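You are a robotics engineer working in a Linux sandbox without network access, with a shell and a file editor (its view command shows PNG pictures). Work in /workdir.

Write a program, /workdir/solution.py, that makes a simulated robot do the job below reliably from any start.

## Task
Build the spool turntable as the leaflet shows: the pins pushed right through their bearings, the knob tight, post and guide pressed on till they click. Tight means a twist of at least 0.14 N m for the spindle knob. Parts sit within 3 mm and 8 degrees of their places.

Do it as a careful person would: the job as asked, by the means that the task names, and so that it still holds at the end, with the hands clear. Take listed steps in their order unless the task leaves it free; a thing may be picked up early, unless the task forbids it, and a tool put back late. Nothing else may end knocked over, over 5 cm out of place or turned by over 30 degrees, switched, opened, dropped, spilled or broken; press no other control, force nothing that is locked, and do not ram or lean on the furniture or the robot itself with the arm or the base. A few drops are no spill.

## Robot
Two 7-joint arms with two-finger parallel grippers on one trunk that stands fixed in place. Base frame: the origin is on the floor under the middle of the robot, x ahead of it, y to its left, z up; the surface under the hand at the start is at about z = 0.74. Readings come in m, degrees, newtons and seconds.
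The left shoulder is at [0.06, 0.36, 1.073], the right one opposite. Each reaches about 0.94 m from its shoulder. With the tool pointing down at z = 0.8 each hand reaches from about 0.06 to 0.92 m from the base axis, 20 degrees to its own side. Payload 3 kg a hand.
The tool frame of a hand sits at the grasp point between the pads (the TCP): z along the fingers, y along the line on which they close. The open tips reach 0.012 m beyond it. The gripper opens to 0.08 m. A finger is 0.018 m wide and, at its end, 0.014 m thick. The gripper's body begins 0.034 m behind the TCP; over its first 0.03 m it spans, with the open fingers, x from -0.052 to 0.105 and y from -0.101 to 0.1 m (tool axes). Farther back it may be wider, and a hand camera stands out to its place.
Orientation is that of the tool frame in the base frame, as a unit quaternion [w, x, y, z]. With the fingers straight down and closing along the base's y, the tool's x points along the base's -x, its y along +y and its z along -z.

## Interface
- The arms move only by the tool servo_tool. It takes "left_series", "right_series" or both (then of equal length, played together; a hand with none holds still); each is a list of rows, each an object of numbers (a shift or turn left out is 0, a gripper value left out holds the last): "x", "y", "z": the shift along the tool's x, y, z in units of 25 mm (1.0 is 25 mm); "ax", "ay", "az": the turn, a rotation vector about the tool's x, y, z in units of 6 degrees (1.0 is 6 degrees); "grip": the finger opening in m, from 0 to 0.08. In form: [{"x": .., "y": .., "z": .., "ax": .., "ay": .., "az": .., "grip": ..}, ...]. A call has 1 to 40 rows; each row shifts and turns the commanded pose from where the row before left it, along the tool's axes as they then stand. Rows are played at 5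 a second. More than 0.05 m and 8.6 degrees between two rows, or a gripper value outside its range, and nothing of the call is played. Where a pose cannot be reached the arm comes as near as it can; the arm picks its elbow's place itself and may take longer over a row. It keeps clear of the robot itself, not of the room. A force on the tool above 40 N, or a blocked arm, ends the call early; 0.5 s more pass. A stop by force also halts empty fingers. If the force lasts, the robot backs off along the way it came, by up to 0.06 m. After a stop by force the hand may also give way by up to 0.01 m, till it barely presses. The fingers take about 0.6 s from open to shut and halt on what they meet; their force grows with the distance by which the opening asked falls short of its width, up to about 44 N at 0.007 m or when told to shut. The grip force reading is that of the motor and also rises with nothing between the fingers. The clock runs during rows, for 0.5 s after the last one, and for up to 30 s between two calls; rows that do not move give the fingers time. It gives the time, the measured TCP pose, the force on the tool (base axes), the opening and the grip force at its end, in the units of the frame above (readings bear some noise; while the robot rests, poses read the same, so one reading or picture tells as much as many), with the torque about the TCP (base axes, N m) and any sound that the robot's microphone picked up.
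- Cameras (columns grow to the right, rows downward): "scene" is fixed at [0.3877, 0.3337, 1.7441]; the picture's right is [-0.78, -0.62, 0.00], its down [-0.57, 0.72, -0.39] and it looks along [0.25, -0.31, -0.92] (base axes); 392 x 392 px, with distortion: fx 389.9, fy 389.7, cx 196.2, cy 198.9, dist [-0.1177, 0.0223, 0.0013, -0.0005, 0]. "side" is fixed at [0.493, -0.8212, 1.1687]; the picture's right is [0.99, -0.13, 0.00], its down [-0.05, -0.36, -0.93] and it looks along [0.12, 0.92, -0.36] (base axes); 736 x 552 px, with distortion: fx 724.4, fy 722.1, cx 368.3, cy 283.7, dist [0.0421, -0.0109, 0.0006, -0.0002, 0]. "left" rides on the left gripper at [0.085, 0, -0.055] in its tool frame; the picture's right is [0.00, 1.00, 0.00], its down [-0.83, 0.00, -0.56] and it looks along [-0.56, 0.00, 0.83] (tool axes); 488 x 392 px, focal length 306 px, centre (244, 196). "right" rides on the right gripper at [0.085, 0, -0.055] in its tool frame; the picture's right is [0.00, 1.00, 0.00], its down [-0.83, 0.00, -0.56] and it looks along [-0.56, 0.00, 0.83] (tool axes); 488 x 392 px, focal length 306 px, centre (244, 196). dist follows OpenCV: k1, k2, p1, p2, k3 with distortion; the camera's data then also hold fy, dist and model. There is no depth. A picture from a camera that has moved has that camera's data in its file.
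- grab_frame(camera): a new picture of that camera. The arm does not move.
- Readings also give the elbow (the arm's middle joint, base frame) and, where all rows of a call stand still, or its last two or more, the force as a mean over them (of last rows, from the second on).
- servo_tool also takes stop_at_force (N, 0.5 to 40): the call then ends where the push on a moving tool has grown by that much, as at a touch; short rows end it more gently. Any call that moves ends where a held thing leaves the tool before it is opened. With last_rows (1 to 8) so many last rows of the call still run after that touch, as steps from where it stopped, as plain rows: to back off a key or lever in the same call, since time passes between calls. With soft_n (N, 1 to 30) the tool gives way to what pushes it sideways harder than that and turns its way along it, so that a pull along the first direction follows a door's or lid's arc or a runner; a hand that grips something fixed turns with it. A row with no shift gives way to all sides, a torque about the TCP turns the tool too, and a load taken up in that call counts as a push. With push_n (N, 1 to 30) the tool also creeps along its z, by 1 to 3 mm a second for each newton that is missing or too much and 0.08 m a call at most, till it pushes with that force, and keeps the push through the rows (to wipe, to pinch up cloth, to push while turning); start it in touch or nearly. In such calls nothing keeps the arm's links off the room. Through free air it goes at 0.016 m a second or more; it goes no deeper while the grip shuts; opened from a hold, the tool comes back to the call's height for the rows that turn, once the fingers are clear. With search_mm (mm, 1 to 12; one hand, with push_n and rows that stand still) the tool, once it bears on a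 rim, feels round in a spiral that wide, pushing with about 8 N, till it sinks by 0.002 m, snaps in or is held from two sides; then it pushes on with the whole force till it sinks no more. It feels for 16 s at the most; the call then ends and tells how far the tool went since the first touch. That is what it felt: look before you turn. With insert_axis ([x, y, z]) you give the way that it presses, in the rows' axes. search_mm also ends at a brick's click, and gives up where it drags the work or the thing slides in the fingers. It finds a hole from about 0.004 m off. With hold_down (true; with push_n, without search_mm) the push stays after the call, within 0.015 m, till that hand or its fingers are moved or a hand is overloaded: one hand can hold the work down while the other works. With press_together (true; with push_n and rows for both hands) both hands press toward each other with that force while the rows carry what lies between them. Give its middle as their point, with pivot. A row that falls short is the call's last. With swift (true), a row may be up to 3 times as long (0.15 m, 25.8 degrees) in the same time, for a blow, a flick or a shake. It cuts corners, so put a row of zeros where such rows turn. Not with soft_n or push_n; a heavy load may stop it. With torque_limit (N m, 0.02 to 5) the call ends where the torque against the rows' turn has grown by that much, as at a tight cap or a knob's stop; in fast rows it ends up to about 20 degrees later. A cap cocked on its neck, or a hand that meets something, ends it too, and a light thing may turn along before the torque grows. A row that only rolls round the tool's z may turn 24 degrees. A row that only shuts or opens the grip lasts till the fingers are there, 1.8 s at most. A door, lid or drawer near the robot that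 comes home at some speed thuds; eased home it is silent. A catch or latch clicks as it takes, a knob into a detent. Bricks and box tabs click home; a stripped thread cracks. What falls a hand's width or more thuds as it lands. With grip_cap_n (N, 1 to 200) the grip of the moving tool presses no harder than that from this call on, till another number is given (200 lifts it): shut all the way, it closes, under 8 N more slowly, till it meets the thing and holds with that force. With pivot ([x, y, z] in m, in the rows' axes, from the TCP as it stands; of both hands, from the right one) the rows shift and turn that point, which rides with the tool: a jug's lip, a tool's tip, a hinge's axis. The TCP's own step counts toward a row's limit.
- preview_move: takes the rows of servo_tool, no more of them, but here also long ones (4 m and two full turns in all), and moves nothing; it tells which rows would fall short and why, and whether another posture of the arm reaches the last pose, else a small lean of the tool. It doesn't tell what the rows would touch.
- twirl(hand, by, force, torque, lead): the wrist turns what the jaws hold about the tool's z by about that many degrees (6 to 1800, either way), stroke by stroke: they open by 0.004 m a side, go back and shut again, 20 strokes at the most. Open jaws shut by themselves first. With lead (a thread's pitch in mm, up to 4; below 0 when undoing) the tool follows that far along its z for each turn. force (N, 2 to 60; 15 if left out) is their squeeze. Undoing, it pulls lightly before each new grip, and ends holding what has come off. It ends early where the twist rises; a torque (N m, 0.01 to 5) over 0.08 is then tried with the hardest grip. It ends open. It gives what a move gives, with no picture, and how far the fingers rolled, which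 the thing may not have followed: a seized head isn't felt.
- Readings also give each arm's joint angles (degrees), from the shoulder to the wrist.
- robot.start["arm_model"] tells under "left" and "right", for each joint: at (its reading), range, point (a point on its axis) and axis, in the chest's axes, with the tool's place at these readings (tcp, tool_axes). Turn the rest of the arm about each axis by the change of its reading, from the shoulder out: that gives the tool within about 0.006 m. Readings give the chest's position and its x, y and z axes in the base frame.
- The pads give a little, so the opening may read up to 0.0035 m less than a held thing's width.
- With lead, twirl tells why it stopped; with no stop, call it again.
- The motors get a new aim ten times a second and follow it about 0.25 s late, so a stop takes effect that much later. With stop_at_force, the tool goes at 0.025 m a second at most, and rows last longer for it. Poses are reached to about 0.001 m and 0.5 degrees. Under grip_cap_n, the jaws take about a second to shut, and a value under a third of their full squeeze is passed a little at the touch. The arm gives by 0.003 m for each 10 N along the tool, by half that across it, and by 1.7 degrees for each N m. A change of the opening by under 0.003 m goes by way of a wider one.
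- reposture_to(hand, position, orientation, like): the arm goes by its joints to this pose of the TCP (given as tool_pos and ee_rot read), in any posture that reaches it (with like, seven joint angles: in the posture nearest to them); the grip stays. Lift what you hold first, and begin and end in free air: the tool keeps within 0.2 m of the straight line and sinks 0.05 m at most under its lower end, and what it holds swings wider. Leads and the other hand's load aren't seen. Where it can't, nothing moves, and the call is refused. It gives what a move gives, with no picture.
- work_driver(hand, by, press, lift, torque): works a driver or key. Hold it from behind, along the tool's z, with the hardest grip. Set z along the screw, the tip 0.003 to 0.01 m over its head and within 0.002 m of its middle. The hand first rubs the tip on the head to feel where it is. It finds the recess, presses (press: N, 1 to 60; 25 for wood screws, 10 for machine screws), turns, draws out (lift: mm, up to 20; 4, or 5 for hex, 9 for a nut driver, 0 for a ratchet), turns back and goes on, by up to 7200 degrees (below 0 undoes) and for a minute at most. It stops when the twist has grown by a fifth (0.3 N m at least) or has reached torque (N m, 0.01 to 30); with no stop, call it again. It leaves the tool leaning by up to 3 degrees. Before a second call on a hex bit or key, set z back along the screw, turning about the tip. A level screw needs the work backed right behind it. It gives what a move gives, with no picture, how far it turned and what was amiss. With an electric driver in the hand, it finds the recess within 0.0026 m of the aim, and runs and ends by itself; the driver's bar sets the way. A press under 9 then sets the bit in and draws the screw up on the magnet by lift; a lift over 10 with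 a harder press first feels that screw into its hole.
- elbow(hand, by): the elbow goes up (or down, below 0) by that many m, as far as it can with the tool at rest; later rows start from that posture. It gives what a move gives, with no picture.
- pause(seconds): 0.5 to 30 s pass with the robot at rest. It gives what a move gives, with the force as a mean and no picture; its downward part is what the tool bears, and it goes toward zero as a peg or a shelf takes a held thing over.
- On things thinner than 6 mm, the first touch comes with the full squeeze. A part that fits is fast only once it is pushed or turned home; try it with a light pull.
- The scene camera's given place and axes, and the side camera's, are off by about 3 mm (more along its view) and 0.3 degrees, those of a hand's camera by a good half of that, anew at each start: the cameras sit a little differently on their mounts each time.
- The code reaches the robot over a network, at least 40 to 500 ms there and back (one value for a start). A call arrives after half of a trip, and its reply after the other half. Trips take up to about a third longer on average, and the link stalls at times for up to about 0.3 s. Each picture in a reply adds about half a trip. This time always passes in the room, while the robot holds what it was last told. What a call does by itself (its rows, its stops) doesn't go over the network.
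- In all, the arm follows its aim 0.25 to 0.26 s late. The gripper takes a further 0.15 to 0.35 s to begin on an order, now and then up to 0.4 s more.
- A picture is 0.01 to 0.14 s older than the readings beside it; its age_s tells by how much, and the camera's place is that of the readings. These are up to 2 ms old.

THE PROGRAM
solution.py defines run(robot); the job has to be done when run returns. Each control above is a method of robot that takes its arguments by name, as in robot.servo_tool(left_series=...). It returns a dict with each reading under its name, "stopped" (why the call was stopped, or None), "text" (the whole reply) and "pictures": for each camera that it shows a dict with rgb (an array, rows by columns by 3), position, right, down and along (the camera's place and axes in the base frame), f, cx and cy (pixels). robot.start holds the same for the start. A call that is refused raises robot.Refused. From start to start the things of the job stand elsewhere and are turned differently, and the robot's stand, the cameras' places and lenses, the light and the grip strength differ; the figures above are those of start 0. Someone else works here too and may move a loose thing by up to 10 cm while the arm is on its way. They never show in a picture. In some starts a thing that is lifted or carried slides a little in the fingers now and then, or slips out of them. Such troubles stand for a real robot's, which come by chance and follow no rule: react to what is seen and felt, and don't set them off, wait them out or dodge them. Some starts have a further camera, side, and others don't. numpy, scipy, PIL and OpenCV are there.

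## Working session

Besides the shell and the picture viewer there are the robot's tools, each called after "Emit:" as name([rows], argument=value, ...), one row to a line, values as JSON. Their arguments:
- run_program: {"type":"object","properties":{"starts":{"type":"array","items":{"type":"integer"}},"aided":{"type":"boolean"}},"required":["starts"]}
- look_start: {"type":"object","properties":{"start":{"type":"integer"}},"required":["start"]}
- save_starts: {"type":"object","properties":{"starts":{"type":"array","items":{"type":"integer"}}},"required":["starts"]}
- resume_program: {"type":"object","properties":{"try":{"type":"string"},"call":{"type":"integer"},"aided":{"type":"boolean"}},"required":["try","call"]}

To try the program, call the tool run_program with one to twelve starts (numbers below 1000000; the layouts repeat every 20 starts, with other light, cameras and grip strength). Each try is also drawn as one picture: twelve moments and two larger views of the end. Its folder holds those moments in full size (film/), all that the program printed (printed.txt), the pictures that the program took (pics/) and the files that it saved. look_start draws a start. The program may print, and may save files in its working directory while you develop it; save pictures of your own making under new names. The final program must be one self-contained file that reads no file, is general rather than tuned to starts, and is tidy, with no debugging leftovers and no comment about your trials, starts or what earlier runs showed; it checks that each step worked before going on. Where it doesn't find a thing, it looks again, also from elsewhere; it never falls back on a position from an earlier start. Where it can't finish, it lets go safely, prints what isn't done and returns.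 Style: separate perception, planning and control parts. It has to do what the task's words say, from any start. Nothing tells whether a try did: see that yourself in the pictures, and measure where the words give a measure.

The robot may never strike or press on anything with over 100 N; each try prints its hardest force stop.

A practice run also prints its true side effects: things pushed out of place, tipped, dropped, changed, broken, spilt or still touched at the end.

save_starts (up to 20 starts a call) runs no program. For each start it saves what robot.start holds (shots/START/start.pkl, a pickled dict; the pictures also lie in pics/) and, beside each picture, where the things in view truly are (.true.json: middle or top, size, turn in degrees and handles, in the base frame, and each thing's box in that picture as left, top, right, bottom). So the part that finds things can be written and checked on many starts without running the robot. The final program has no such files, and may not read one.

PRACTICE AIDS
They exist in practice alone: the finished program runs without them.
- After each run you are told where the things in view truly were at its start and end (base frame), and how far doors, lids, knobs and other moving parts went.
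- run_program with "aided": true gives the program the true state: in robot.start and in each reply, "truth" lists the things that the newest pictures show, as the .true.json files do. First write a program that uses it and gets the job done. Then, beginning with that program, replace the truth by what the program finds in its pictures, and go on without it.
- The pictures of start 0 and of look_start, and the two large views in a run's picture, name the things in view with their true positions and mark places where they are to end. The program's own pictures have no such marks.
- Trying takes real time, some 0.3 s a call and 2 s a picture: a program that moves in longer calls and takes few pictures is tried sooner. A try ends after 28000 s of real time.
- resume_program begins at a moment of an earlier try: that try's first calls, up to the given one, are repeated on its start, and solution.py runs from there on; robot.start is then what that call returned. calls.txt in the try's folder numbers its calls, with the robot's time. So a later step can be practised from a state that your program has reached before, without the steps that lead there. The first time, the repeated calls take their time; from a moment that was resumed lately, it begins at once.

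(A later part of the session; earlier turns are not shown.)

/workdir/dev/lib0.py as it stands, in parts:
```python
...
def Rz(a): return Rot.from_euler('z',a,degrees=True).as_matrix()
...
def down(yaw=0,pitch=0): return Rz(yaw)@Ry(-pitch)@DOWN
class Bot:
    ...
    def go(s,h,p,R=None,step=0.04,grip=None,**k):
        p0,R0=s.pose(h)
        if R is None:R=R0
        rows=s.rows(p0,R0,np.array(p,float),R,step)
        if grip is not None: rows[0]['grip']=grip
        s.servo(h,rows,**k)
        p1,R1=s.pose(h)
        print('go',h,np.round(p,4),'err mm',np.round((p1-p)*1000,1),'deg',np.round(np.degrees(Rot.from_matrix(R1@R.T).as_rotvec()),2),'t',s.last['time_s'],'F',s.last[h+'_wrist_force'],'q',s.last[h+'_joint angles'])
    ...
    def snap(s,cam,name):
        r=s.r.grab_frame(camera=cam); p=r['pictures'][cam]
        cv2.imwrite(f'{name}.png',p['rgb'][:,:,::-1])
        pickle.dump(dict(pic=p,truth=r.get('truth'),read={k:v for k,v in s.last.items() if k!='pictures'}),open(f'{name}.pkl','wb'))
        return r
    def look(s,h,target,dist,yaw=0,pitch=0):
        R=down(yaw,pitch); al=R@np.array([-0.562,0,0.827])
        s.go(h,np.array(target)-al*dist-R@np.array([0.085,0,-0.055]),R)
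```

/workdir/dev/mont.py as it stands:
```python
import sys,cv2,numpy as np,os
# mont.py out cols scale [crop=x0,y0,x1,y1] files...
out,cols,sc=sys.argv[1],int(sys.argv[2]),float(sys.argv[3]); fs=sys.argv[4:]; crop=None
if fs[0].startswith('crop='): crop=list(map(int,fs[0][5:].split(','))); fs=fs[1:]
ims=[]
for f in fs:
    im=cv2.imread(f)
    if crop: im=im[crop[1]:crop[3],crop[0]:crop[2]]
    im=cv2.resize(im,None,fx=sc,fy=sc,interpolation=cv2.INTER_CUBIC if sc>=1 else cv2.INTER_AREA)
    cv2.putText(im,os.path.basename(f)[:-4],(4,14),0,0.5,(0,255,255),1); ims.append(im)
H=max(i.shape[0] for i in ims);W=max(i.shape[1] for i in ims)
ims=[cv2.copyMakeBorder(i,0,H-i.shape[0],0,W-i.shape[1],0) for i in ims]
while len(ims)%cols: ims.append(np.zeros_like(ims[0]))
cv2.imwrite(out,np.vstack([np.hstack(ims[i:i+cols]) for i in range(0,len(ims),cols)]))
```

```bash
cd /workdir; R=$(ls -d runs/*|tail -1); grep -v -e '^right_' -e '^chest' $R/printed.txt | cut -c1-700 | head -90; python3 dev/mont.py v/a.png 4 1 $R/{pad,hand}*.png;  python3 dev/mont.py v/b.png 3 3.5 crop=164,116,324,276 $R/pad{1,3,5}.png; python3 dev/mont.py v/c.png 3 3.5 crop=164,232,324,392 $R/pad{4,6}.png; python3 dev/mont.py v/a.png 1 0.8 v/a.png v/b.png v/c.png 
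```

```text
go left [0.5 0.2 0.9] err mm [-0.3 -0.3  0.1] deg [-0.22  0.06 -0.02] t 1.6 F [0.4, 1.1, 0.7] q [11.5, 3.4, 8.4, 143.5, -0.6, 33.1, -9.6]
zero rows
[-0.6 -0.2 -0.1] [-0.001, 0.258, 0.966, -0.002] [-0.2, 0.4, 0.3]
[-0.6 -0.2 -0.1] [-0.001, 0.258, 0.966, -0.002] [-0.4, -0.3, 0.2]
[-0.6 -0.2 -0.1] [-0.001, 0.258, 0.966, -0.002] [0.5, 0.7, 0.0]
[-0.6 -0.2 -0.1] [-0.001, 0.258, 0.966, -0.002] [-0.3, 0.3, -0.4]
corr
go left [0.5 0.2 0.9] err mm [ 0.6 -0.3  0.1] deg [0.36 0.02 0.09] t 6.2 F [-0.4, -0.3, -0.8] q [11.6, 3.6, 8.4, 143.2, -1.5, 33.4, -8.7]
go left [0.5 0.2 0.9] err mm [ 0.3  0.8 -0.3] deg [-0.22  0.06  0.09] t 7.1 F [0.1, 0.2, -0.3] q [11.4, 3.5, 8.4, 143.4, -0.5, 33.1, -9.7]
go left [0.5 0.2 0.9] err mm [-0.5 -0.4 -0.2] deg [-0.23 -0.41 -0.38] t 8.0 F [0.4, 0.0, -0.2] q [11.5, 3.2, 8.4, 143.9, -0.8, 32.4, -9.8]
go left [0.5 0.2 0.9] err mm [ 0.5 -0.3 -0.1] deg [0.36 0.02 0.09] t 8.8 F [0.4, 0.3, 0.2] q [11.6, 3.6, 8.4, 143.2, -1.5, 33.4, -8.7]
go left [0.5 0.2 0.9] err mm [-0.6 -0.2  1.1] deg [-0.22  0.06  0.09] t 9.8 F [0.7, 0.5, -0.4] q [11.5, 3.2, 8.4, 143.6, -0.5, 33.2, -9.6]
go left [0.5 0.2 0.9] err mm [-0.2 -0.1 -0.7] deg [0.36 0.02 0.09] t 10.6 F [0.4, -0.7, 0.4] q [11.6, 3.6, 8.4, 143.4, -1.5, 33.3, -8.7]
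steps of 0.2mm y
[0.2 0.7 0.5] [-0.001, 0.258, 0.966, 0.003] [-0.2, 0.0, 0.2]
[0.2 0.7 0.6] [-0.001, 0.258, 0.966, 0.002] [0.0, 0.7, 0.1]
[0.2 0.7 0.6] [-0.001, 0.258, 0.966, 0.003] [-0.8, -0.2, -0.8]
[0.2 0.7 0.5] [-0.001, 0.258, 0.966, 0.003] [-0.8, -0.1, 0.3]
[0.  1.8 0.4] [-0.001, 0.258, 0.966, 0.002] [-0.3, 0.6, 0.5]
[-0.   1.7  0.3] [-0.001, 0.258, 0.966, 0.003] [0.1, -0.3, -0.2]
[-0.   1.7  0.3] [-0.001, 0.258, 0.966, 0.003] [0.1, -0.6, -0.6]
[-0.   1.7  0.4] [-0.001, 0.258, 0.966, 0.002] [-0.2, 0.8, -0.2]
[-0.   1.7  0.3] [-0.001, 0.258, 0.966, 0.002] [-0.1, -0.3, 0.3]
[-0.   1.7  0.3] [-0.001, 0.258, 0.966, 0.002] [0.6, 0.0, 0.1]
[-0.   1.7  0.4] [-0.001, 0.258, 0.966, 0.002] [-0.4, 0.6, -0.9]
[-0.   1.7  0.3] [-0.001, 0.258, 0.966, 0.003] [1.0, -0.6, 0.0]
[-0.5  0.5  0.3] [-0.001, 0.258, 0.966, 0.003] [0.0, 0.1, -0.6]
[-0.5  0.6  0.4] [-0.001, 0.258, 0.966, 0.002] [-1.0, 0.2, 0.0]
[-0.5  0.6  0.4] [-0.001, 0.258, 0.966, 0.003] [0.6, -0.7, 0.6]
[-0.5  0.6  0.4] [-0.001, 0.258, 0.966, 0.002] [0.0, -0.1, -0.6]
steps of 2mm z
[-0.4  0.9  2.5] [-0.001, 0.258, 0.966, 0.003] [-0.3, -0.3, 0.5]
[-0.4  1.1  4.5] [-0.001, 0.258, 0.966, 0.003] [-0.5, 0.1, 0.0]
[-0.2  0.9  6.4] [-0.001, 0.258, 0.966, 0.003] [0.1, 0.6, -0.2]
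[-0.3  0.9  8.5] [-0.001, 0.258, 0.966, 0.002] [-0.3, -1.3, -0.2]
[-0.   0.9 10.5] [-0.001, 0.258, 0.966, 0.002] [0.0, 0.4, -0.8]
[-0.1  0.6 12.8] [-0.001, 0.258, 0.966, 0.002] [0.9, -0.1, 0.2]
[-0.1  0.9 10.1] [-0.001, 0.258, 0.966, 0.003] [-0.4, 0.6, 0.2]
[-0.3  0.7  8.3] [-0.001, 0.258, 0.966, 0.003] [-0.7, 0.0, 0.1]
[-0.3  1.   6.5] [-0.001, 0.258, 0.966, 0.003] [-0.4, -0.1, 0.0]
[-0.3  1.   4.5] [-0.001, 0.258, 0.966, 0.002] [1.4, 0.2, 1.0]
[-0.1  0.8  1.9] [-0.001, 0.258, 0.966, 0.002] [-0.1, 0.0, 0.1]
[0.  0.8 0.6] [-0.001, 0.258, 0.966, 0.002] [-0.3, 0.4, -0.3]
steps of 20mm z
[  0.    0.8 -19.3] [-0.001, 0.258, 0.966, 0.002] [0.0, 0.0, 0.5]
[0.2 0.8 0.5] [-0.001, 0.258, 0.966, 0.002] [-0.1, 0.1, 0.6]
[ -0.2   0.7 -19. ] [-0.001, 0.258, 0.966, 0.003] [-0.4, -0.3, -0.6]
[-0.3  0.5  0.6] [-0.001, 0.258, 0.966, 0.002] [-0.5, -0.8, -0.1]
[ -0.2   0.4 -19.5] [-0.001, 0.258, 0.966, 0.002] [1.2, -0.1, 1.3]
[0.3 0.4 0.4] [-0.001, 0.258, 0.966, 0.002] [-1.2, -0.1, 0.5]
time_s: 48.5
left_tool_pos: [0.5, 0.2005, 0.8996]
left_ee_rot: [-0.001, 0.258, 0.966, 0.002]
left_wrist_force: [-1.2, -0.1, 0.5]
left_mean force: [-0.03, -0.05, 0.06]
left_torque: [0.0, -0.01, 0.01]
left_width: 0.0801
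left_grasp_force: 0.0
left_joint angles: [11.4, 3.5, 8.5, 143.4, -1.5, 33.3, -8.8]
left_elbow: [0.1585, 0.327, 1.3839]
left joints allow a turn about the tool's z of: [200.0, -130.0]
[-0.5, -0.1, 0.8] [0.01, 0.04, -0.03] [0.5, 0.2005, 0.8997]
[0.7, -0.2, 0.8] [0.0, -0.02, -0.01] [0.5, 0.2005, 0.8997]
[-0.1, 0.1, 0.0] [0.01, -0.01, 0.01] [0.5, 0.2005, 0.8997]
[-0.8, 0.8, -0.2] [0.01, -0.03, 0.01] [0.5, 0.2005, 0.8997]
time_s: 55.3
left_tool_pos: [0.5, 0.2005, 0.8997]
left_ee_rot: [-0.001, 0.258, 0.966, 0.002]
left_wrist_force: [-0.8, 0.8, -0.2]
left_mean force: [0.25, 0.3, 0.03]
left_torque: [0.01, -0.03, 0.01]
left_width: 0.0801
left_grasp_force: 0.0
left_joint angles: [11.4, 3.5, 8.5, 143.4, -1.5, 33.3, -8.8]
left_elbow: [0.1585, 0.327, 1.3839]
{'stopped': None, 'text': 'left hand would fall short: row 1, 2 (row 1: the arm is stretched; short by 0.159 m and 0.0 degrees; no clear posture reaches the last pose from here)', 'left hand would fall short': 'row 1, 2 (row 1: the arm is stretched; short by 0.159 m and 0.0 degrees; no clear posture reaches the last pose from here)', 'truth': [{'name': 'turntable base', 'centre': [0.572, -0.044, 0.772], 'size': [0.216, 0.152, 0.065], 'yaw': -89.0, 'tilt': 0, 'foot_top_z': [0.74, 0.805]}, {'name': 'ball bearing', 'centre': [0.556, 0.35, 0.757], 'size': [0.022, 0.022, 0.007], 'yaw': 0.0, 'tilt': 90, 'foot_top_z': [0.745, 0.769]}, {'name': 'axle pin', 'centre': [0.466, 0.35, 0.753], 'size': [0.
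real 47.14075469970703
go left [0.5  0.05 0.95] err mm [-0.8  0.  -0.3] deg [-0.11 -0.11  0.  ] t 57.0 F [0.0, 0.3, 0.6] q [21.4, 7.8, 13.9, 128.5, -2.6, 43.9, 37.0]
STOP stopped in row 9 (right hand): the force on the tool passed its limit at 56 N (the readings are from after the stop) (hand on the other arm); the commanded pose is now the measured one
go right [ 0.4667 -0.0016  1.0087] err mm [ 67.4 -74.3  27.2] deg [ -7.39  10.85 -20.93] t 59.5 F [6.0, -2.8, -1.2] q [21.5, -5.4, 10.3, 139.4, 45.3, 20.4, -54.2]
go right [ 0.5    -0.1948  1.0868] err mm [-2.2  0.1  0.1] deg [ 0.33 -0.41 -0.08] t 61.6 F [0.4, 0.0, 0.3] q [17.2, -16.4, -9.8, 140.1, 50.4, 60.3, -110.3]
go left [0.5  0.05 0.95] err mm [-0.4  0.2  0. ] deg [ 0.   -0.16 -0.32] t 64.8 F [0.0, 0.1, -0.1] q [15.4, 8.0, 19.9, 128.4, -4.1, 44.0, -52.3]
go right [ 0.5    -0.0124  0.9959] err mm [-1.5  1.3  0.4] deg [0.05 0.11 0.14] t 67.2 F [-0.5, -0.6, -0.1] q [29.3, 2.9, 1.7, 133.6, 76.4, 42.5, -119.0]
grip 0.02 0.0198 0.0 69.2
grip 0.0 0.0001 24.8 71.1
real 71.45286846160889
```

View /workdir/v/a.png

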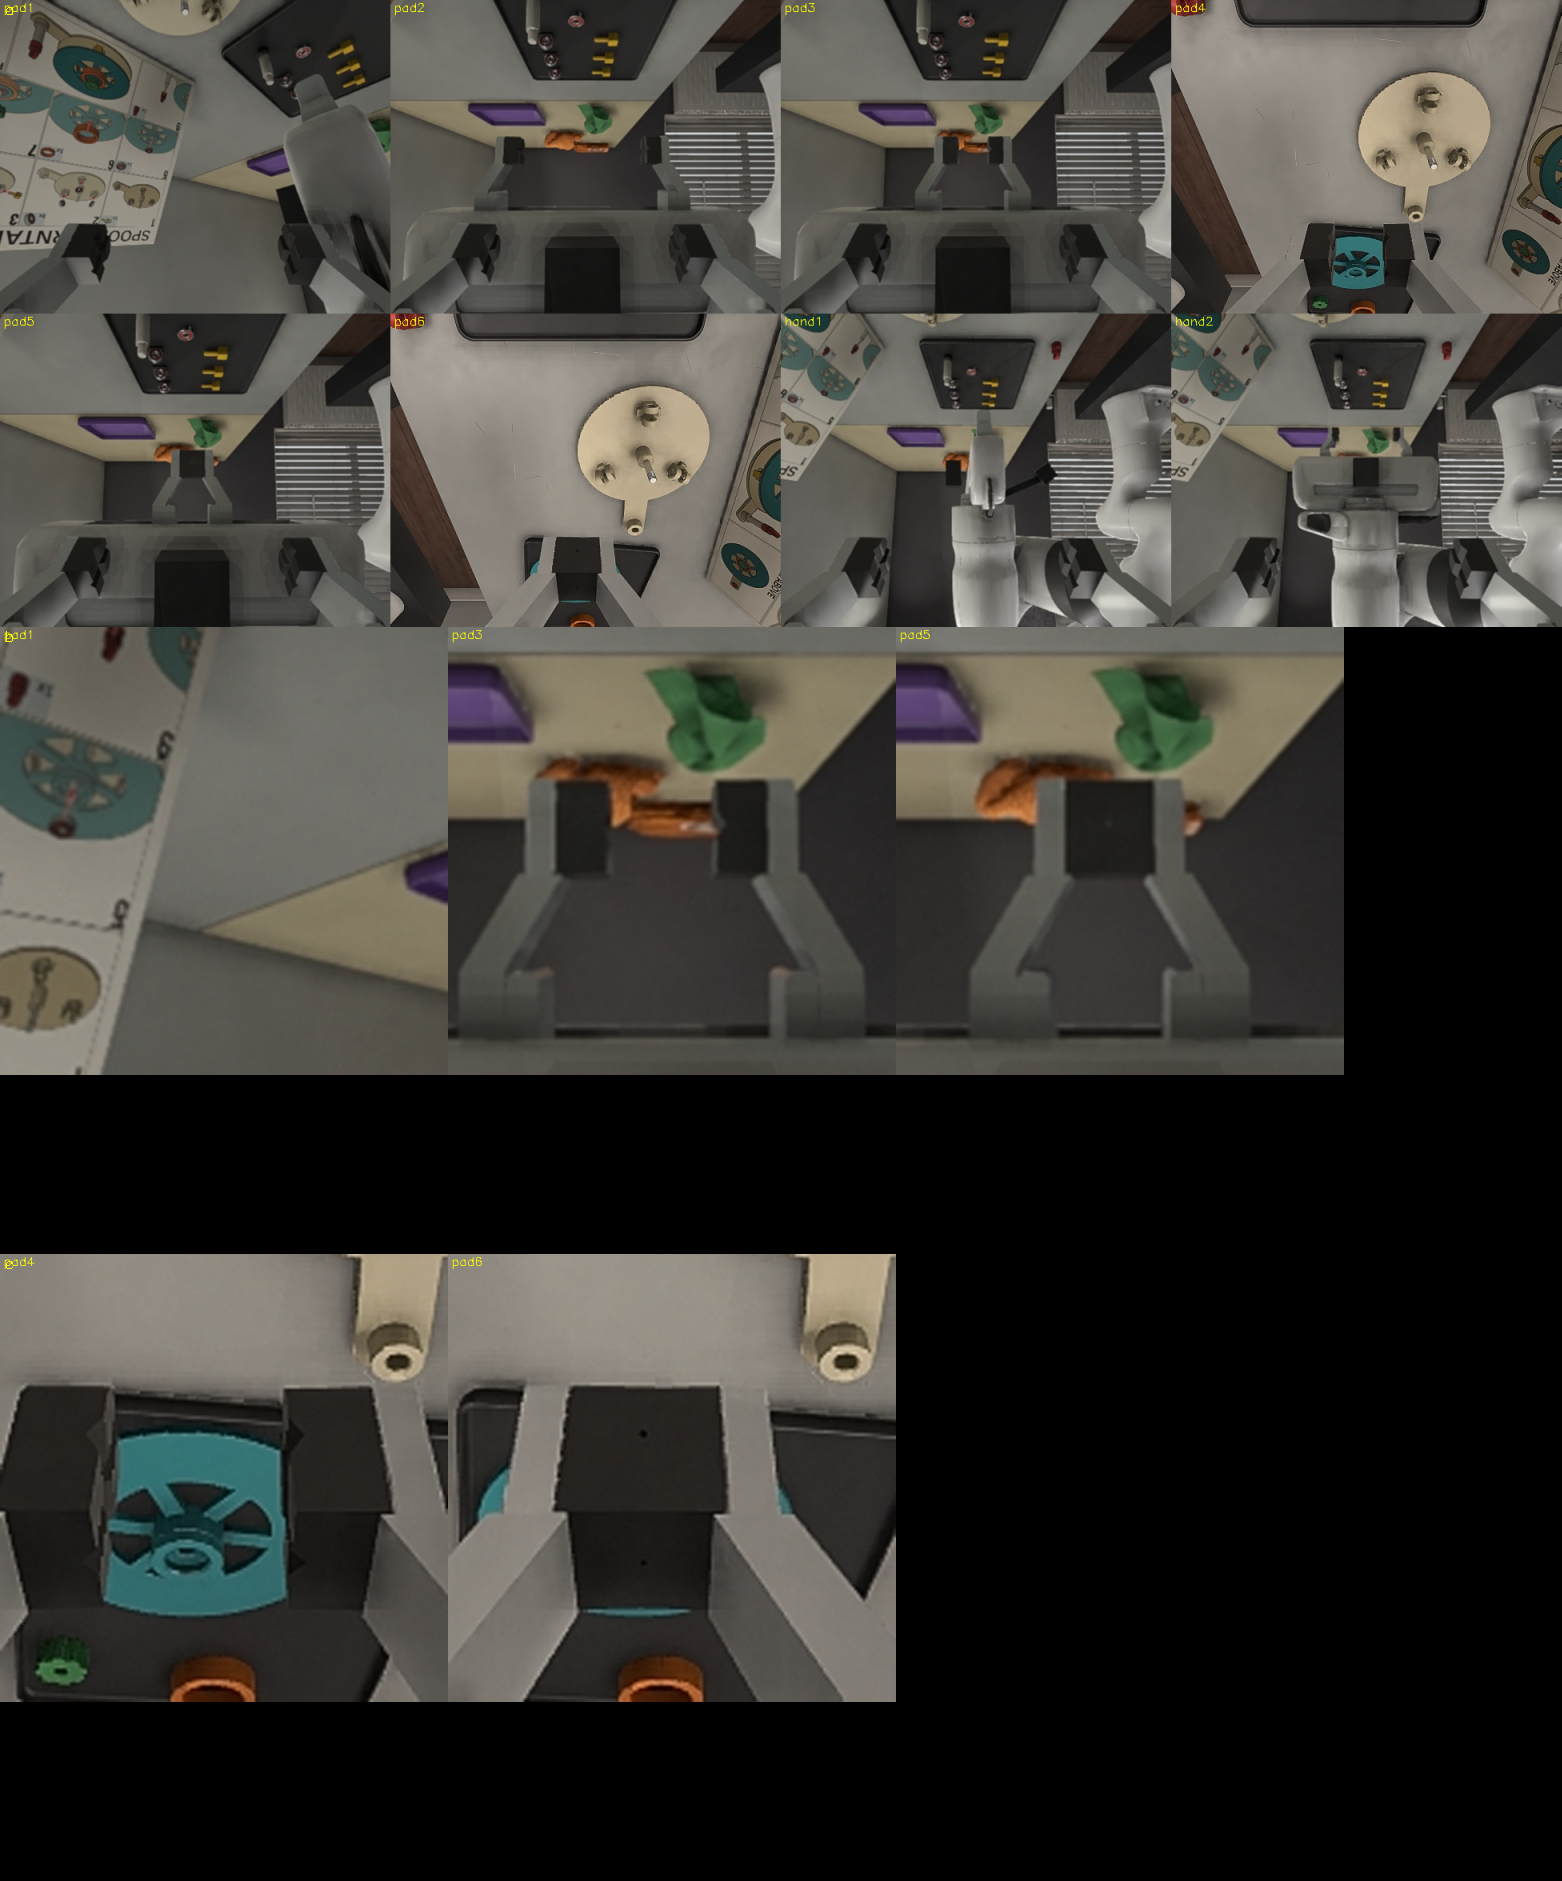

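View /workdir/v/f.png

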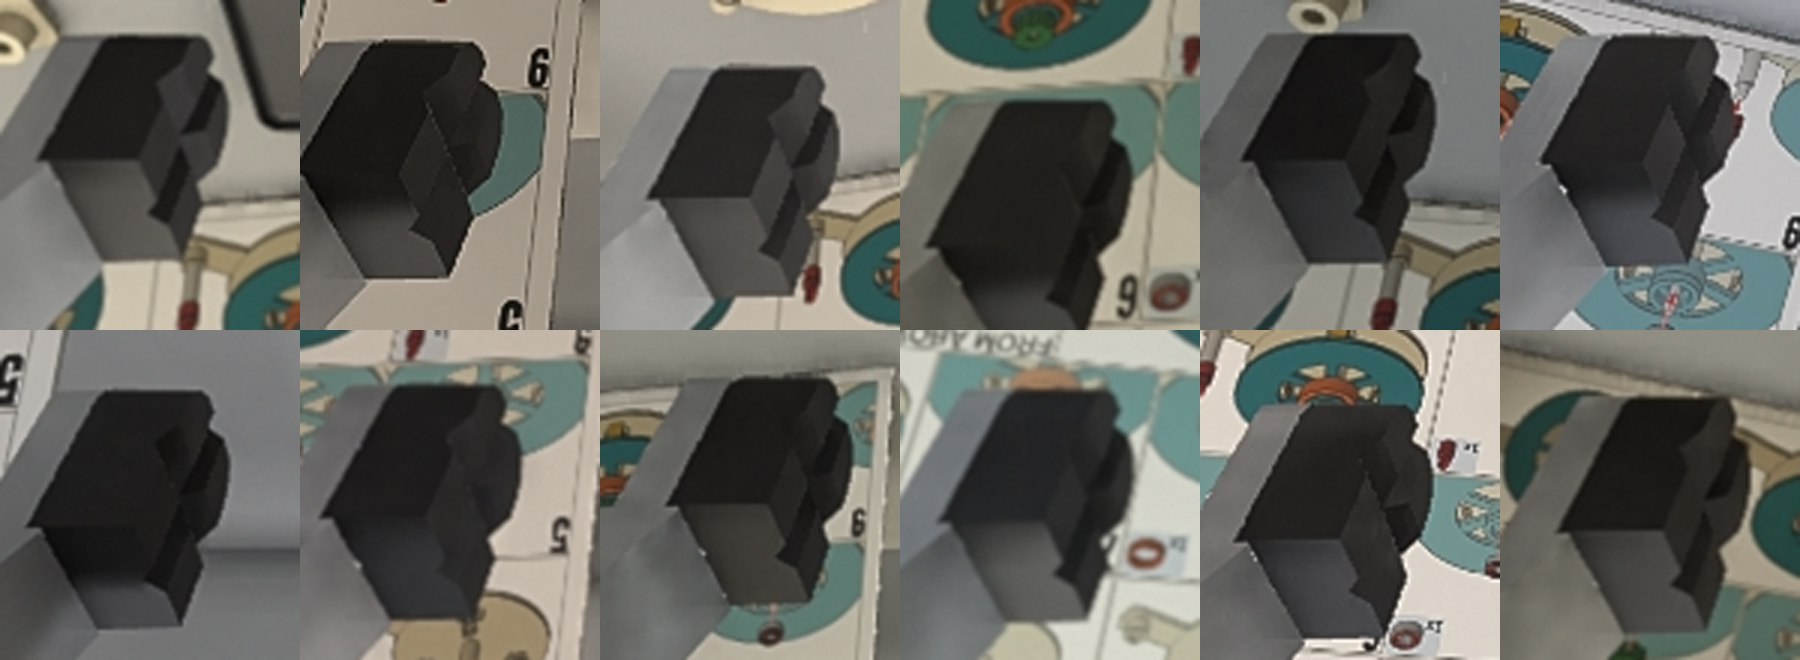

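```bash
cd /workdir; cat dev/lib0.py - > solution.py <<'E'
def run(robot):
    import sys,io
    out=sys.stdout; sys.stdout=open('log.txt','w')
    b=Bot(robot); t0=time.time()
    T={}
    for t in robot.start['truth']: T.setdefault(t['name'],[]).append(t)
    t=T['turntable base'][0]; B=np.array(t['centre'])-Rz(t['yaw'])@[0.032,0,0]; B[2]=0.755
    b.go('right',[0.42,-0.35,1.0])
    b.go('left',B+[-0.05,0,0.2])
    for i,(yaw,pitch,d) in enumerate([(50,0,0.18),(0,0,0.18),(0,20,0.17),(-45,20,0.17),(-90,20,0.17),(-90,0,0.18),(-130,0,0.22),(-45,-25,0.18)]):
        b.look('left',B,d,yaw,pitch); b.snap('left',f'L_base{i}')
    b.go('left',B+[-0.05,0,0.2],down())
    for nm,name,j in [('pin','axle pin',1),('bear','ball bearing',1),('flat','ball bearing',3),('post','guide post',0),('guide','filament guide',0)]:
        p=np.array(T[name][j]['centre'])
        for i,(yaw,pitch) in enumerate([(10,0),(-70,20)]):
            R=down(yaw,pitch); q=p+Rz(yaw)@[0.02 if pitch==0 else 0.0,0,0]; q[2]=0.83 if nm=='post' else 0.82
            b.go('left',q+[0,0,0.03],R); b.go('left',q,R); b.snap('left',f'L_{nm}{i}'); b.go('left',q+[0,0,0.03],R)
    b.go('left',[0.42,0.45,1.0],down())
    for nm in ['spool platter','spool collar','spindle knob']:
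        p=np.array(T[nm][0]['centre'])
        for i,(yaw,pitch) in enumerate([(-10,0),(70,20)]):
            R=down(yaw,pitch); q=p+Rz(yaw)@[0.0 if pitch==0 else -0.02,0,0]; q[2]=0.83
            b.go('right',q,R); b.snap('right',f'R_{nm.split()[1]}{i}')
    sys.stdout.close(); sys.stdout=out
    print('real',t0,time.time()-t0)
E
cat > dev/a.py <<'E'
import pickle,json,numpy as np,cv2,glob,sys
sys.path.insert(0,'dev')
from lib0 import *
for s in range(20):
    T={}
    for f in glob.glob(f'shots/{s}/pics/*.true.json'):
        for t in json.load(open(f))['things']:
            T[t['name']+('F' if t['name']=='ball bearing' and t['tilt']==0 else '')]=t
    t=T['turntable base']; B=np.array(t['centre'])-Rz(t['yaw'])@[0.032,0,0]
    o=f"{s} base {B[:2].round(3)} {t['yaw']:.0f}"
    if 'turntable leaflet' in T:
        l=T['turntable leaflet']; d=Rz(l['yaw']+90).T@(np.array(l['centre'])-B); o+=f" leaf front {d[0]-0.0965:.3f} side {d[1]:.2f} yaw {l['yaw']+90:.0f}"
    for n in ['bearing tray','filament guide','spool platter','spool collar','spindle knob']:
        o+=f" {n.split()[1]} {T[n]['centre'][:2]}" if n in T else ' MISSING'
    print(o,T['bearing tray']['yaw'],T['spool platter']['size'],t['size'])
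E
python3 dev/a.py
```

```text
0 base [0.562 0.026] 12 tray [0.648, 0.3] guide [0.585, 0.177] platter [0.682, -0.244] collar [0.802, -0.148] knob [0.512, -0.15] -90.0 [0.16, 0.158, 0.02] [0.216, 0.152, 0.065]
1 base [ 0.571 -0.012] -89 leaf front 0.121 side -0.07 yaw 6 tray [0.498, 0.25] guide [0.346, 0.124] platter [0.484, -0.273] collar [0.496, -0.432] knob [0.408, -0.399] -90.0 [0.16, 0.158, 0.02] [0.216, 0.152, 0.065]
2 base [0.601 0.156] -92 leaf front 0.225 side -0.07 yaw 15 tray [0.586, 0.407] guide [0.492, 0.181] platter [0.618, -0.118] collar [0.586, -0.405] knob [0.459, -0.063] -96.0 [0.16, 0.158, 0.02] [0.216, 0.152, 0.065]
3 base [ 0.507 -0.005] 30 leaf front 0.239 side 0.07 yaw 5 tray [0.471, 0.305] guide [0.426, 0.179] platter [0.498, -0.235] collar [0.508, -0.394] knob [0.363, -0.287] -96.0 [0.16, 0.158, 0.02] [0.216, 0.152, 0.065]
4 base [0.504 0.201] -4 leaf front 0.290 side 0.06 yaw -8 tray [0.591, 0.454] guide [0.579, 0.354] platter [0.604, -0.035] collar [0.77, -0.2] knob [0.559, -0.198] -90.0 [0.16, 0.158, 0.02] [0.216, 0.152, 0.065]
5 base [0.64  0.014] 168 tray [0.598, 0.3] guide [0.428, 0.067] platter [0.612, -0.221] collar [0.679, -0.451] knob [0.564, -0.327] -90.0 [0.16, 0.158, 0.02] [0.216, 0.152, 0.065]
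6 base [ 0.387 -0.038] 93 leaf front 0.244 side -0.05 yaw 7 tray [0.444, 0.303] guide [0.427, 0.171] platter [0.448, -0.235] collar [0.38, -0.451] knob [0.49, -0.362] -88.0 [0.16, 0.158, 0.02] [0.216, 0.152, 0.065]
7 base [0.605 0.008] -93 leaf front 0.148 side -0.16 yaw 3 tray [0.548, 0.25] guide [0.443, -0.04] platter [0.606, -0.283] collar [0.626, -0.434] knob [0.4, -0.452] -90.0 [0.16, 0.158, 0.02] [0.216, 0.152, 0.065]
8 base [0.459 0.073] 92 leaf front 0.274 side -0.11 yaw 8 tray [0.553, 0.387] guide [0.428, 0.286] platter [0.548, -0.135] collar [0.571, -0.287] knob [0.544, -0.386] -91.0 [0.16, 0.158, 0.02] [0.216, 0.152, 0.065]
9 base [0.578 0.092] -90 leaf front 0.134 side 0.11 yaw -8 tray [0.553, 0.357] guide [0.505, 0.195] platter [0.54, -0.173] collar [0.528, -0.312] knob [0.498, -0.427] -92.0 [0.16, 0.158, 0.02] [0.216, 0.152, 0.065]
10 base [0.698 0.025] -91 tray [0.645, 0.292] guide [0.554, 0.035] platter [0.626, -0.244] collar [0.807, -0.367] knob [0.52, -0.088] -88.0 [0.16, 0.158, 0.02] [0.216, 0.152, 0.065]
11 base [0.511 0.177] -139 leaf front 0.232 side 0.11 yaw -19 tray [0.548, 0.45] guide [0.462, 0.354] platter [0.548, -0.085] collar [0.504, -0.341] knob [0.463, -0.21] -90.0 [0.16, 0.158, 0.02] [0.216, 0.152, 0.065]
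12 base [ 0.651 -0.001] -177 tray [0.641, 0.269] guide [0.569, 0.197] platter [0.67, -0.23] collar [0.582, -0.503] knob [0.499, -0.387] -85.0 [0.16, 0.158, 0.02] [0.216, 0.152, 0.065]
13 base [0.631 0.182] -161 tray [0.598, 0.45] guide [0.435, 0.263] platter [0.63, -0.105] collar [0.661, -0.322] knob [0.455, -0.338] -90.0 [0.16, 0.158, 0.02] [0.216, 0.152, 0.065]
14 base [0.656 0.047] 180 leaf front 0.135 side -0.03 yaw 10 tray [0.523, 0.3] guide [0.472, 0.172] platter [0.526, -0.196] collar [0.589, -0.365] knob [0.619, -0.47] -95.0 [0.16, 0.158, 0.02] [0.216, 0.152, 0.065]
15 base [0.52  0.104] -94 leaf front 0.203 side 0.08 yaw -2 tray [0.48, 0.357] guide [0.402, 0.283] platter [0.52, -0.185] collar [0.534, -0.446] knob [0.348, -0.188] -95.0 [0.16, 0.158, 0.02] [0.216, 0.152, 0.065]
16 base [ 0.527 -0.023] 83 tray [0.598, 0.3] guide [0.538, 0.233] platter [0.618, -0.231] collar [0.449, -0.221] knob [0.486, -0.474] -90.0 [0.16, 0.158, 0.02] [0.216, 0.152, 0.065]
17 base [0.593 0.115] -88 leaf front 0.186 side -0.01 yaw -8 tray [0.553, 0.359] guide [0.42, 0.147] platter [0.53, -0.171] collar [0.445, -0.432] knob [0.653, -0.398] -89.0 [0.16, 0.158, 0.02] [0.216, 0.152, 0.065]
18 base [ 0.602 -0.042] 90 leaf front 0.189 side 0.06 yaw 16 tray [0.527, 0.295] guide [0.449, 0.173] platter [0.521, -0.218] collar [0.661, -0.5] knob [0.403, -0.297] -92.0 [0.16, 0.158, 0.02] [0.216, 0.152, 0.065]
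19 base [0.563 0.141] -76 tray [0.502, 0.4] guide [0.418, 0.308] platter [0.521, -0.127] collar [0.72, -0.271] knob [0.457, -0.388] -89.0 [0.16, 0.158, 0.02] [0.216, 0.152, 0.065]
```

Emit:
run_program(starts=[3,5,8,9], aided=true)

```text
start 3: the program ran to its end; ended at 91 s after 72 calls; force stops 0; side effects: none; picture: runs/004_start3/film.png
truly, at the start (base frame, m): turntable base middle [0.535, 0.011, 0.772], turned 30.0 degrees; ball bearing middle [0.539, 0.399, 0.757], turned -6.0 degrees; axle pin middle [0.449, 0.407, 0.753], turned 174.0 degrees; ball bearing middle [0.533, 0.344, 0.757], turned -6.0 degrees; axle pin middle [0.444, 0.353, 0.753], turned 174.0 degrees; ball bearing middle [0.528, 0.289, 0.757], turned -6.0 degrees; axle pin middle [0.438, 0.298, 0.753], turned 174.0 degrees; spool platter middle [0.498, -0.235, 0.756], turned -90.0 degrees; ball bearing middle [0.478, 0.254, 0.749], turned -96.0 degrees; spool collar middle [0.508, -0.394, 0.753], turned 178.0 degrees; spindle knob middle [0.363, -0.287, 0.746], turned 21.0 degrees; guide post middle [0.521, 0.204, 0.777], turned -96.0 degrees; filament guide middle [0.426, 0.179, 0.762], turned 160.0 degrees; platter tray middle [0.498, -0.28, 0.746], turned -90.0 degrees; bearing tray middle [0.471, 0.305, 0.748], turned -96.0 degrees; turntable leaflet middle [0.835, 0.098, 0.873], turned -85.0 degrees
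truly, at the end (base frame, m): turntable base middle [0.535, 0.011, 0.772], turned 30.0 degrees; ball bearing middle [0.539, 0.399, 0.757], turned -6.0 degrees; axle pin middle [0.449, 0.407, 0.753], turned 174.0 degrees; ball bearing middle [0.533, 0.344, 0.757], turned -6.0 degrees; axle pin middle [0.444, 0.353, 0.753], turned 174.0 degrees; ball bearing middle [0.528, 0.289, 0.757], turned -6.0 degrees; axle pin middle [0.438, 0.298, 0.753], turned 174.0 degrees; spool platter middle [0.498, -0.235, 0.756], turned -90.0 degrees; ball bearing middle [0.478, 0.254, 0.749], turned -96.0 degrees; spool collar middle [0.508, -0.394, 0.753], turned 178.0 degrees; spindle knob middle [0.363, -0.287, 0.746], turned 21.0 degrees; guide post middle [0.521, 0.204, 0.777], turned -96.0 degrees; filament guide middle [0.426, 0.179, 0.762], turned 160.0 degrees; platter tray middle [0.498, -0.28, 0.746], turned -90.0 degrees; bearing tray middle [0.471, 0.305, 0.748], turned -96.0 degrees; green wiping cloth middle [0.456, 0.732, 0.763], its own corners [[0.416, 0.837, 0.742], [0.421, 0.75, 0.741], [0.52, 0.653, 0.741], [0.428, 0.778, 0.764]], 18% lying open
real 1797953769.8219702 74.00811219215393

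start 5: the program ran to its end; ended at 93 s after 72 calls; force stops 0; side effects: none; picture: runs/004_start5/film.png
truly, at the start (base frame, m): turntable base middle [0.609, 0.021, 0.772], turned 168.0 degrees; ball bearing middle [0.656, 0.4, 0.757], turned 0.0 degrees; axle pin middle [0.566, 0.4, 0.753], turned -180.0 degrees; ball bearing middle [0.656, 0.345, 0.757], turned 0.0 degrees; axle pin middle [0.566, 0.345, 0.753], turned -180.0 degrees; ball bearing middle [0.656, 0.29, 0.757], turned 0.0 degrees; axle pin middle [0.566, 0.29, 0.753], turned -180.0 degrees; spool platter middle [0.612, -0.221, 0.756], turned -95.0 degrees; ball bearing middle [0.61, 0.25, 0.749], turned -90.0 degrees; spool collar middle [0.679, -0.451, 0.747], turned 80.0 degrees; spindle knob middle [0.564, -0.327, 0.752], turned -89.0 degrees; guide post middle [0.658, 0.205, 0.777], turned -90.0 degrees; filament guide middle [0.428, 0.067, 0.756], turned -16.0 degrees; bearing tray middle [0.598, 0.3, 0.748], turned -90.0 degrees; platter tray middle [0.608, -0.266, 0.746], turned -95.0 degrees
truly, at the end (base frame, m): turntable base middle [0.609, 0.021, 0.772], turned 168.0 degrees; ball bearing middle [0.656, 0.4, 0.757], turned 0.0 degrees; axle pin middle [0.566, 0.4, 0.753], turned -180.0 degrees; ball bearing middle [0.656, 0.345, 0.757], turned 0.0 degrees; axle pin middle [0.566, 0.345, 0.753], turned -180.0 degrees; ball bearing middle [0.656, 0.29, 0.757], turned 0.0 degrees; axle pin middle [0.566, 0.29, 0.753], turned -180.0 degrees; spool platter middle [0.612, -0.221, 0.756], turned -95.0 degrees; ball bearing middle [0.61, 0.25, 0.749], turned -90.0 degrees; spool collar middle [0.679, -0.451, 0.747], turned 80.0 degrees; spindle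 knob middle [0.564, -0.327, 0.752], turned -89.0 degrees; guide post middle [0.658, 0.205, 0.777], turned -90.0 degrees; filament guide middle [0.428, 0.067, 0.756], turned -16.0 degrees; platter tray middle [0.608, -0.266, 0.746], turned -95.0 degrees; cable clip packet middle [0.598, -0.675, 0.753], turned -86.0 degrees; bearing tray middle [0.598, 0.3, 0.748], turned -90.0 degrees
real 1797953768.55934 75.96079230308533

start 8: the program ran to its end; ended at 96 s after 72 calls; force stops 0; side effects: none; picture: runs/004_start8/film.png
truly, at the start (base frame, m): turntable base middle [0.458, 0.105, 0.772], turned 92.0 degrees; ball bearing middle [0.614, 0.486, 0.757], turned -1.0 degrees; axle pin middle [0.524, 0.488, 0.753], turned 179.0 degrees; ball bearing middle [0.613, 0.431, 0.757], turned -1.0 degrees; axle pin middle [0.523, 0.433, 0.753], turned 179.0 degrees; ball bearing middle [0.611, 0.376, 0.757], turned -1.0 degrees; axle pin middle [0.521, 0.378, 0.753], turned 179.0 degrees; spool platter middle [0.548, -0.135, 0.756], turned -90.0 degrees; ball bearing middle [0.564, 0.337, 0.749], turned -91.0 degrees; spool collar middle [0.571, -0.287, 0.753], turned 25.0 degrees; spindle knob middle [0.544, -0.386, 0.746], turned -173.0 degrees; guide post middle [0.611, 0.291, 0.777], turned -91.0 degrees; filament guide middle [0.428, 0.286, 0.756], turned -146.0 degrees; turntable leaflet middle [0.841, 0.018, 0.873], turned -82.0 degrees; platter tray middle [0.548, -0.18, 0.746], turned -90.0 degrees; bearing tray middle [0.553, 0.387, 0.748], turned -91.0 degrees
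truly, at the end (base frame, m): turntable base middle [0.458, 0.105, 0.772], turned 92.0 degrees; ball bearing middle [0.614, 0.486, 0.757], turned -1.0 degrees; axle pin middle [0.524, 0.488, 0.753], turned 179.0 degrees; ball bearing middle [0.613, 0.431, 0.757], turned -1.0 degrees; axle pin middle [0.523, 0.433, 0.753], turned 179.0 degrees; ball bearing middle [0.611, 0.376, 0.757], turned -1.0 degrees; axle pin middle [0.521, 0.378, 0.753], turned 179.0 degrees; spool platter middle [0.548, -0.135, 0.756], turned -90.0 degrees; ball bearing middle [0.564, 0.337, 0.749], turned -91.0 degrees; spool collar middle [0.571, -0.287, 0.753], turned 25.0 degrees; spindle knob middle [0.544, -0.386, 0.746], turned -173.0 degrees; guide post middle [0.611, 0.291, 0.777], turned -91.0 degrees; filament guide middle [0.428, 0.286, 0.756], turned -146.0 degrees; cable clip packet middle [0.548, -0.575, 0.753], turned -86.0 degrees; printed pulley middle [0.448, -0.58, 0.753], turned -90.0 degrees; platter tray middle [0.548, -0.18, 0.746], turned -90.0 degrees
real 1797953766.9447494 78.43890976905823

start 9: the program ran to its end; ended at 101 s after 72 calls; force stops 0; side effects: none; picture: runs/004_start9/film.png
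truly, at the start (base frame, m): turntable base middle [0.578, 0.06, 0.772], turned -90.0 degrees; ball bearing middle [0.615, 0.454, 0.757], turned -2.0 degrees; axle pin middle [0.525, 0.458, 0.753], turned 178.0 degrees; ball bearing middle [0.613, 0.4, 0.757], turned -2.0 degrees; axle pin middle [0.523, 0.403, 0.753], turned 178.0 degrees; ball bearing middle [0.611, 0.345, 0.757], turned -2.0 degrees; axle pin middle [0.521, 0.348, 0.753], turned 178.0 degrees; spool platter middle [0.54, -0.173, 0.756], turned -87.0 degrees; ball bearing middle [0.563, 0.306, 0.749], turned -92.0 degrees; spool collar middle [0.528, -0.312, 0.753], turned 70.0 degrees; spindle knob middle [0.498, -0.427, 0.746], turned 179.0 degrees; guide post middle [0.609, 0.26, 0.777], turned -92.0 degrees; filament guide middle [0.505, 0.195, 0.756], turned 113.0 degrees; platter tray middle [0.542, -0.218, 0.746], turned -87.0 degrees; bearing tray middle [0.553, 0.357, 0.748], turned -92.0 degrees; turntable leaflet middle [0.821, 0.165, 0.873], turned -98.0 degrees
truly, at the end (base frame, m): turntable base middle [0.578, 0.06, 0.772], turned -90.0 degrees; ball bearing middle [0.615, 0.454, 0.757], turned -2.0 degrees; axle pin middle [0.525, 0.458, 0.753], turned 178.0 degrees; ball bearing middle [0.613, 0.4, 0.757], turned -2.0 degrees; axle pin middle [0.523, 0.403, 0.753], turned 178.0 degrees; ball bearing middle [0.611, 0.345, 0.757], turned -2.0 degrees; axle pin middle [0.521, 0.348, 0.753], turned 178.0 degrees; spool platter middle [0.54, -0.173, 0.756], turned -87.0 degrees; ball bearing middle [0.563, 0.306, 0.749], turned -92.0 degrees; spool collar middle [0.528, -0.312, 0.753], turned 70.0 degrees; spindle knob middle [0.498, -0.427, 0.746], turned 179.0 degrees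; guide post middle [0.609, 0.26, 0.777], turned -92.0 degrees; filament guide middle [0.505, 0.195, 0.756], turned 113.0 degrees; cable clip packet middle [0.548, -0.625, 0.753], turned -86.0 degrees; printed pulley middle [0.448, -0.63, 0.753], turned -90.0 degrees; platter tray middle [0.542, -0.218, 0.746], turned -87.0 degrees
real 1797953767.912704 83.91400218009949
```

```bash
cd /workdir; ls runs
```

```text
002_start1
003_start1
004_start3
004_start5
004_start8
004_start9
```

```bash
cd /workdir; R=runs/004_start5; python3 dev/mont.py v/a.png 2 3.2 crop=94,70,394,320 $R/L_base{2,3,4,7}.png; python3 dev/mont.py v/b.png 4 2.6 crop=154,70,334,290 $R/L_{pin,bear,flat,post,guide}1.png $R/R_*1.png
```

```text
(no output)
```

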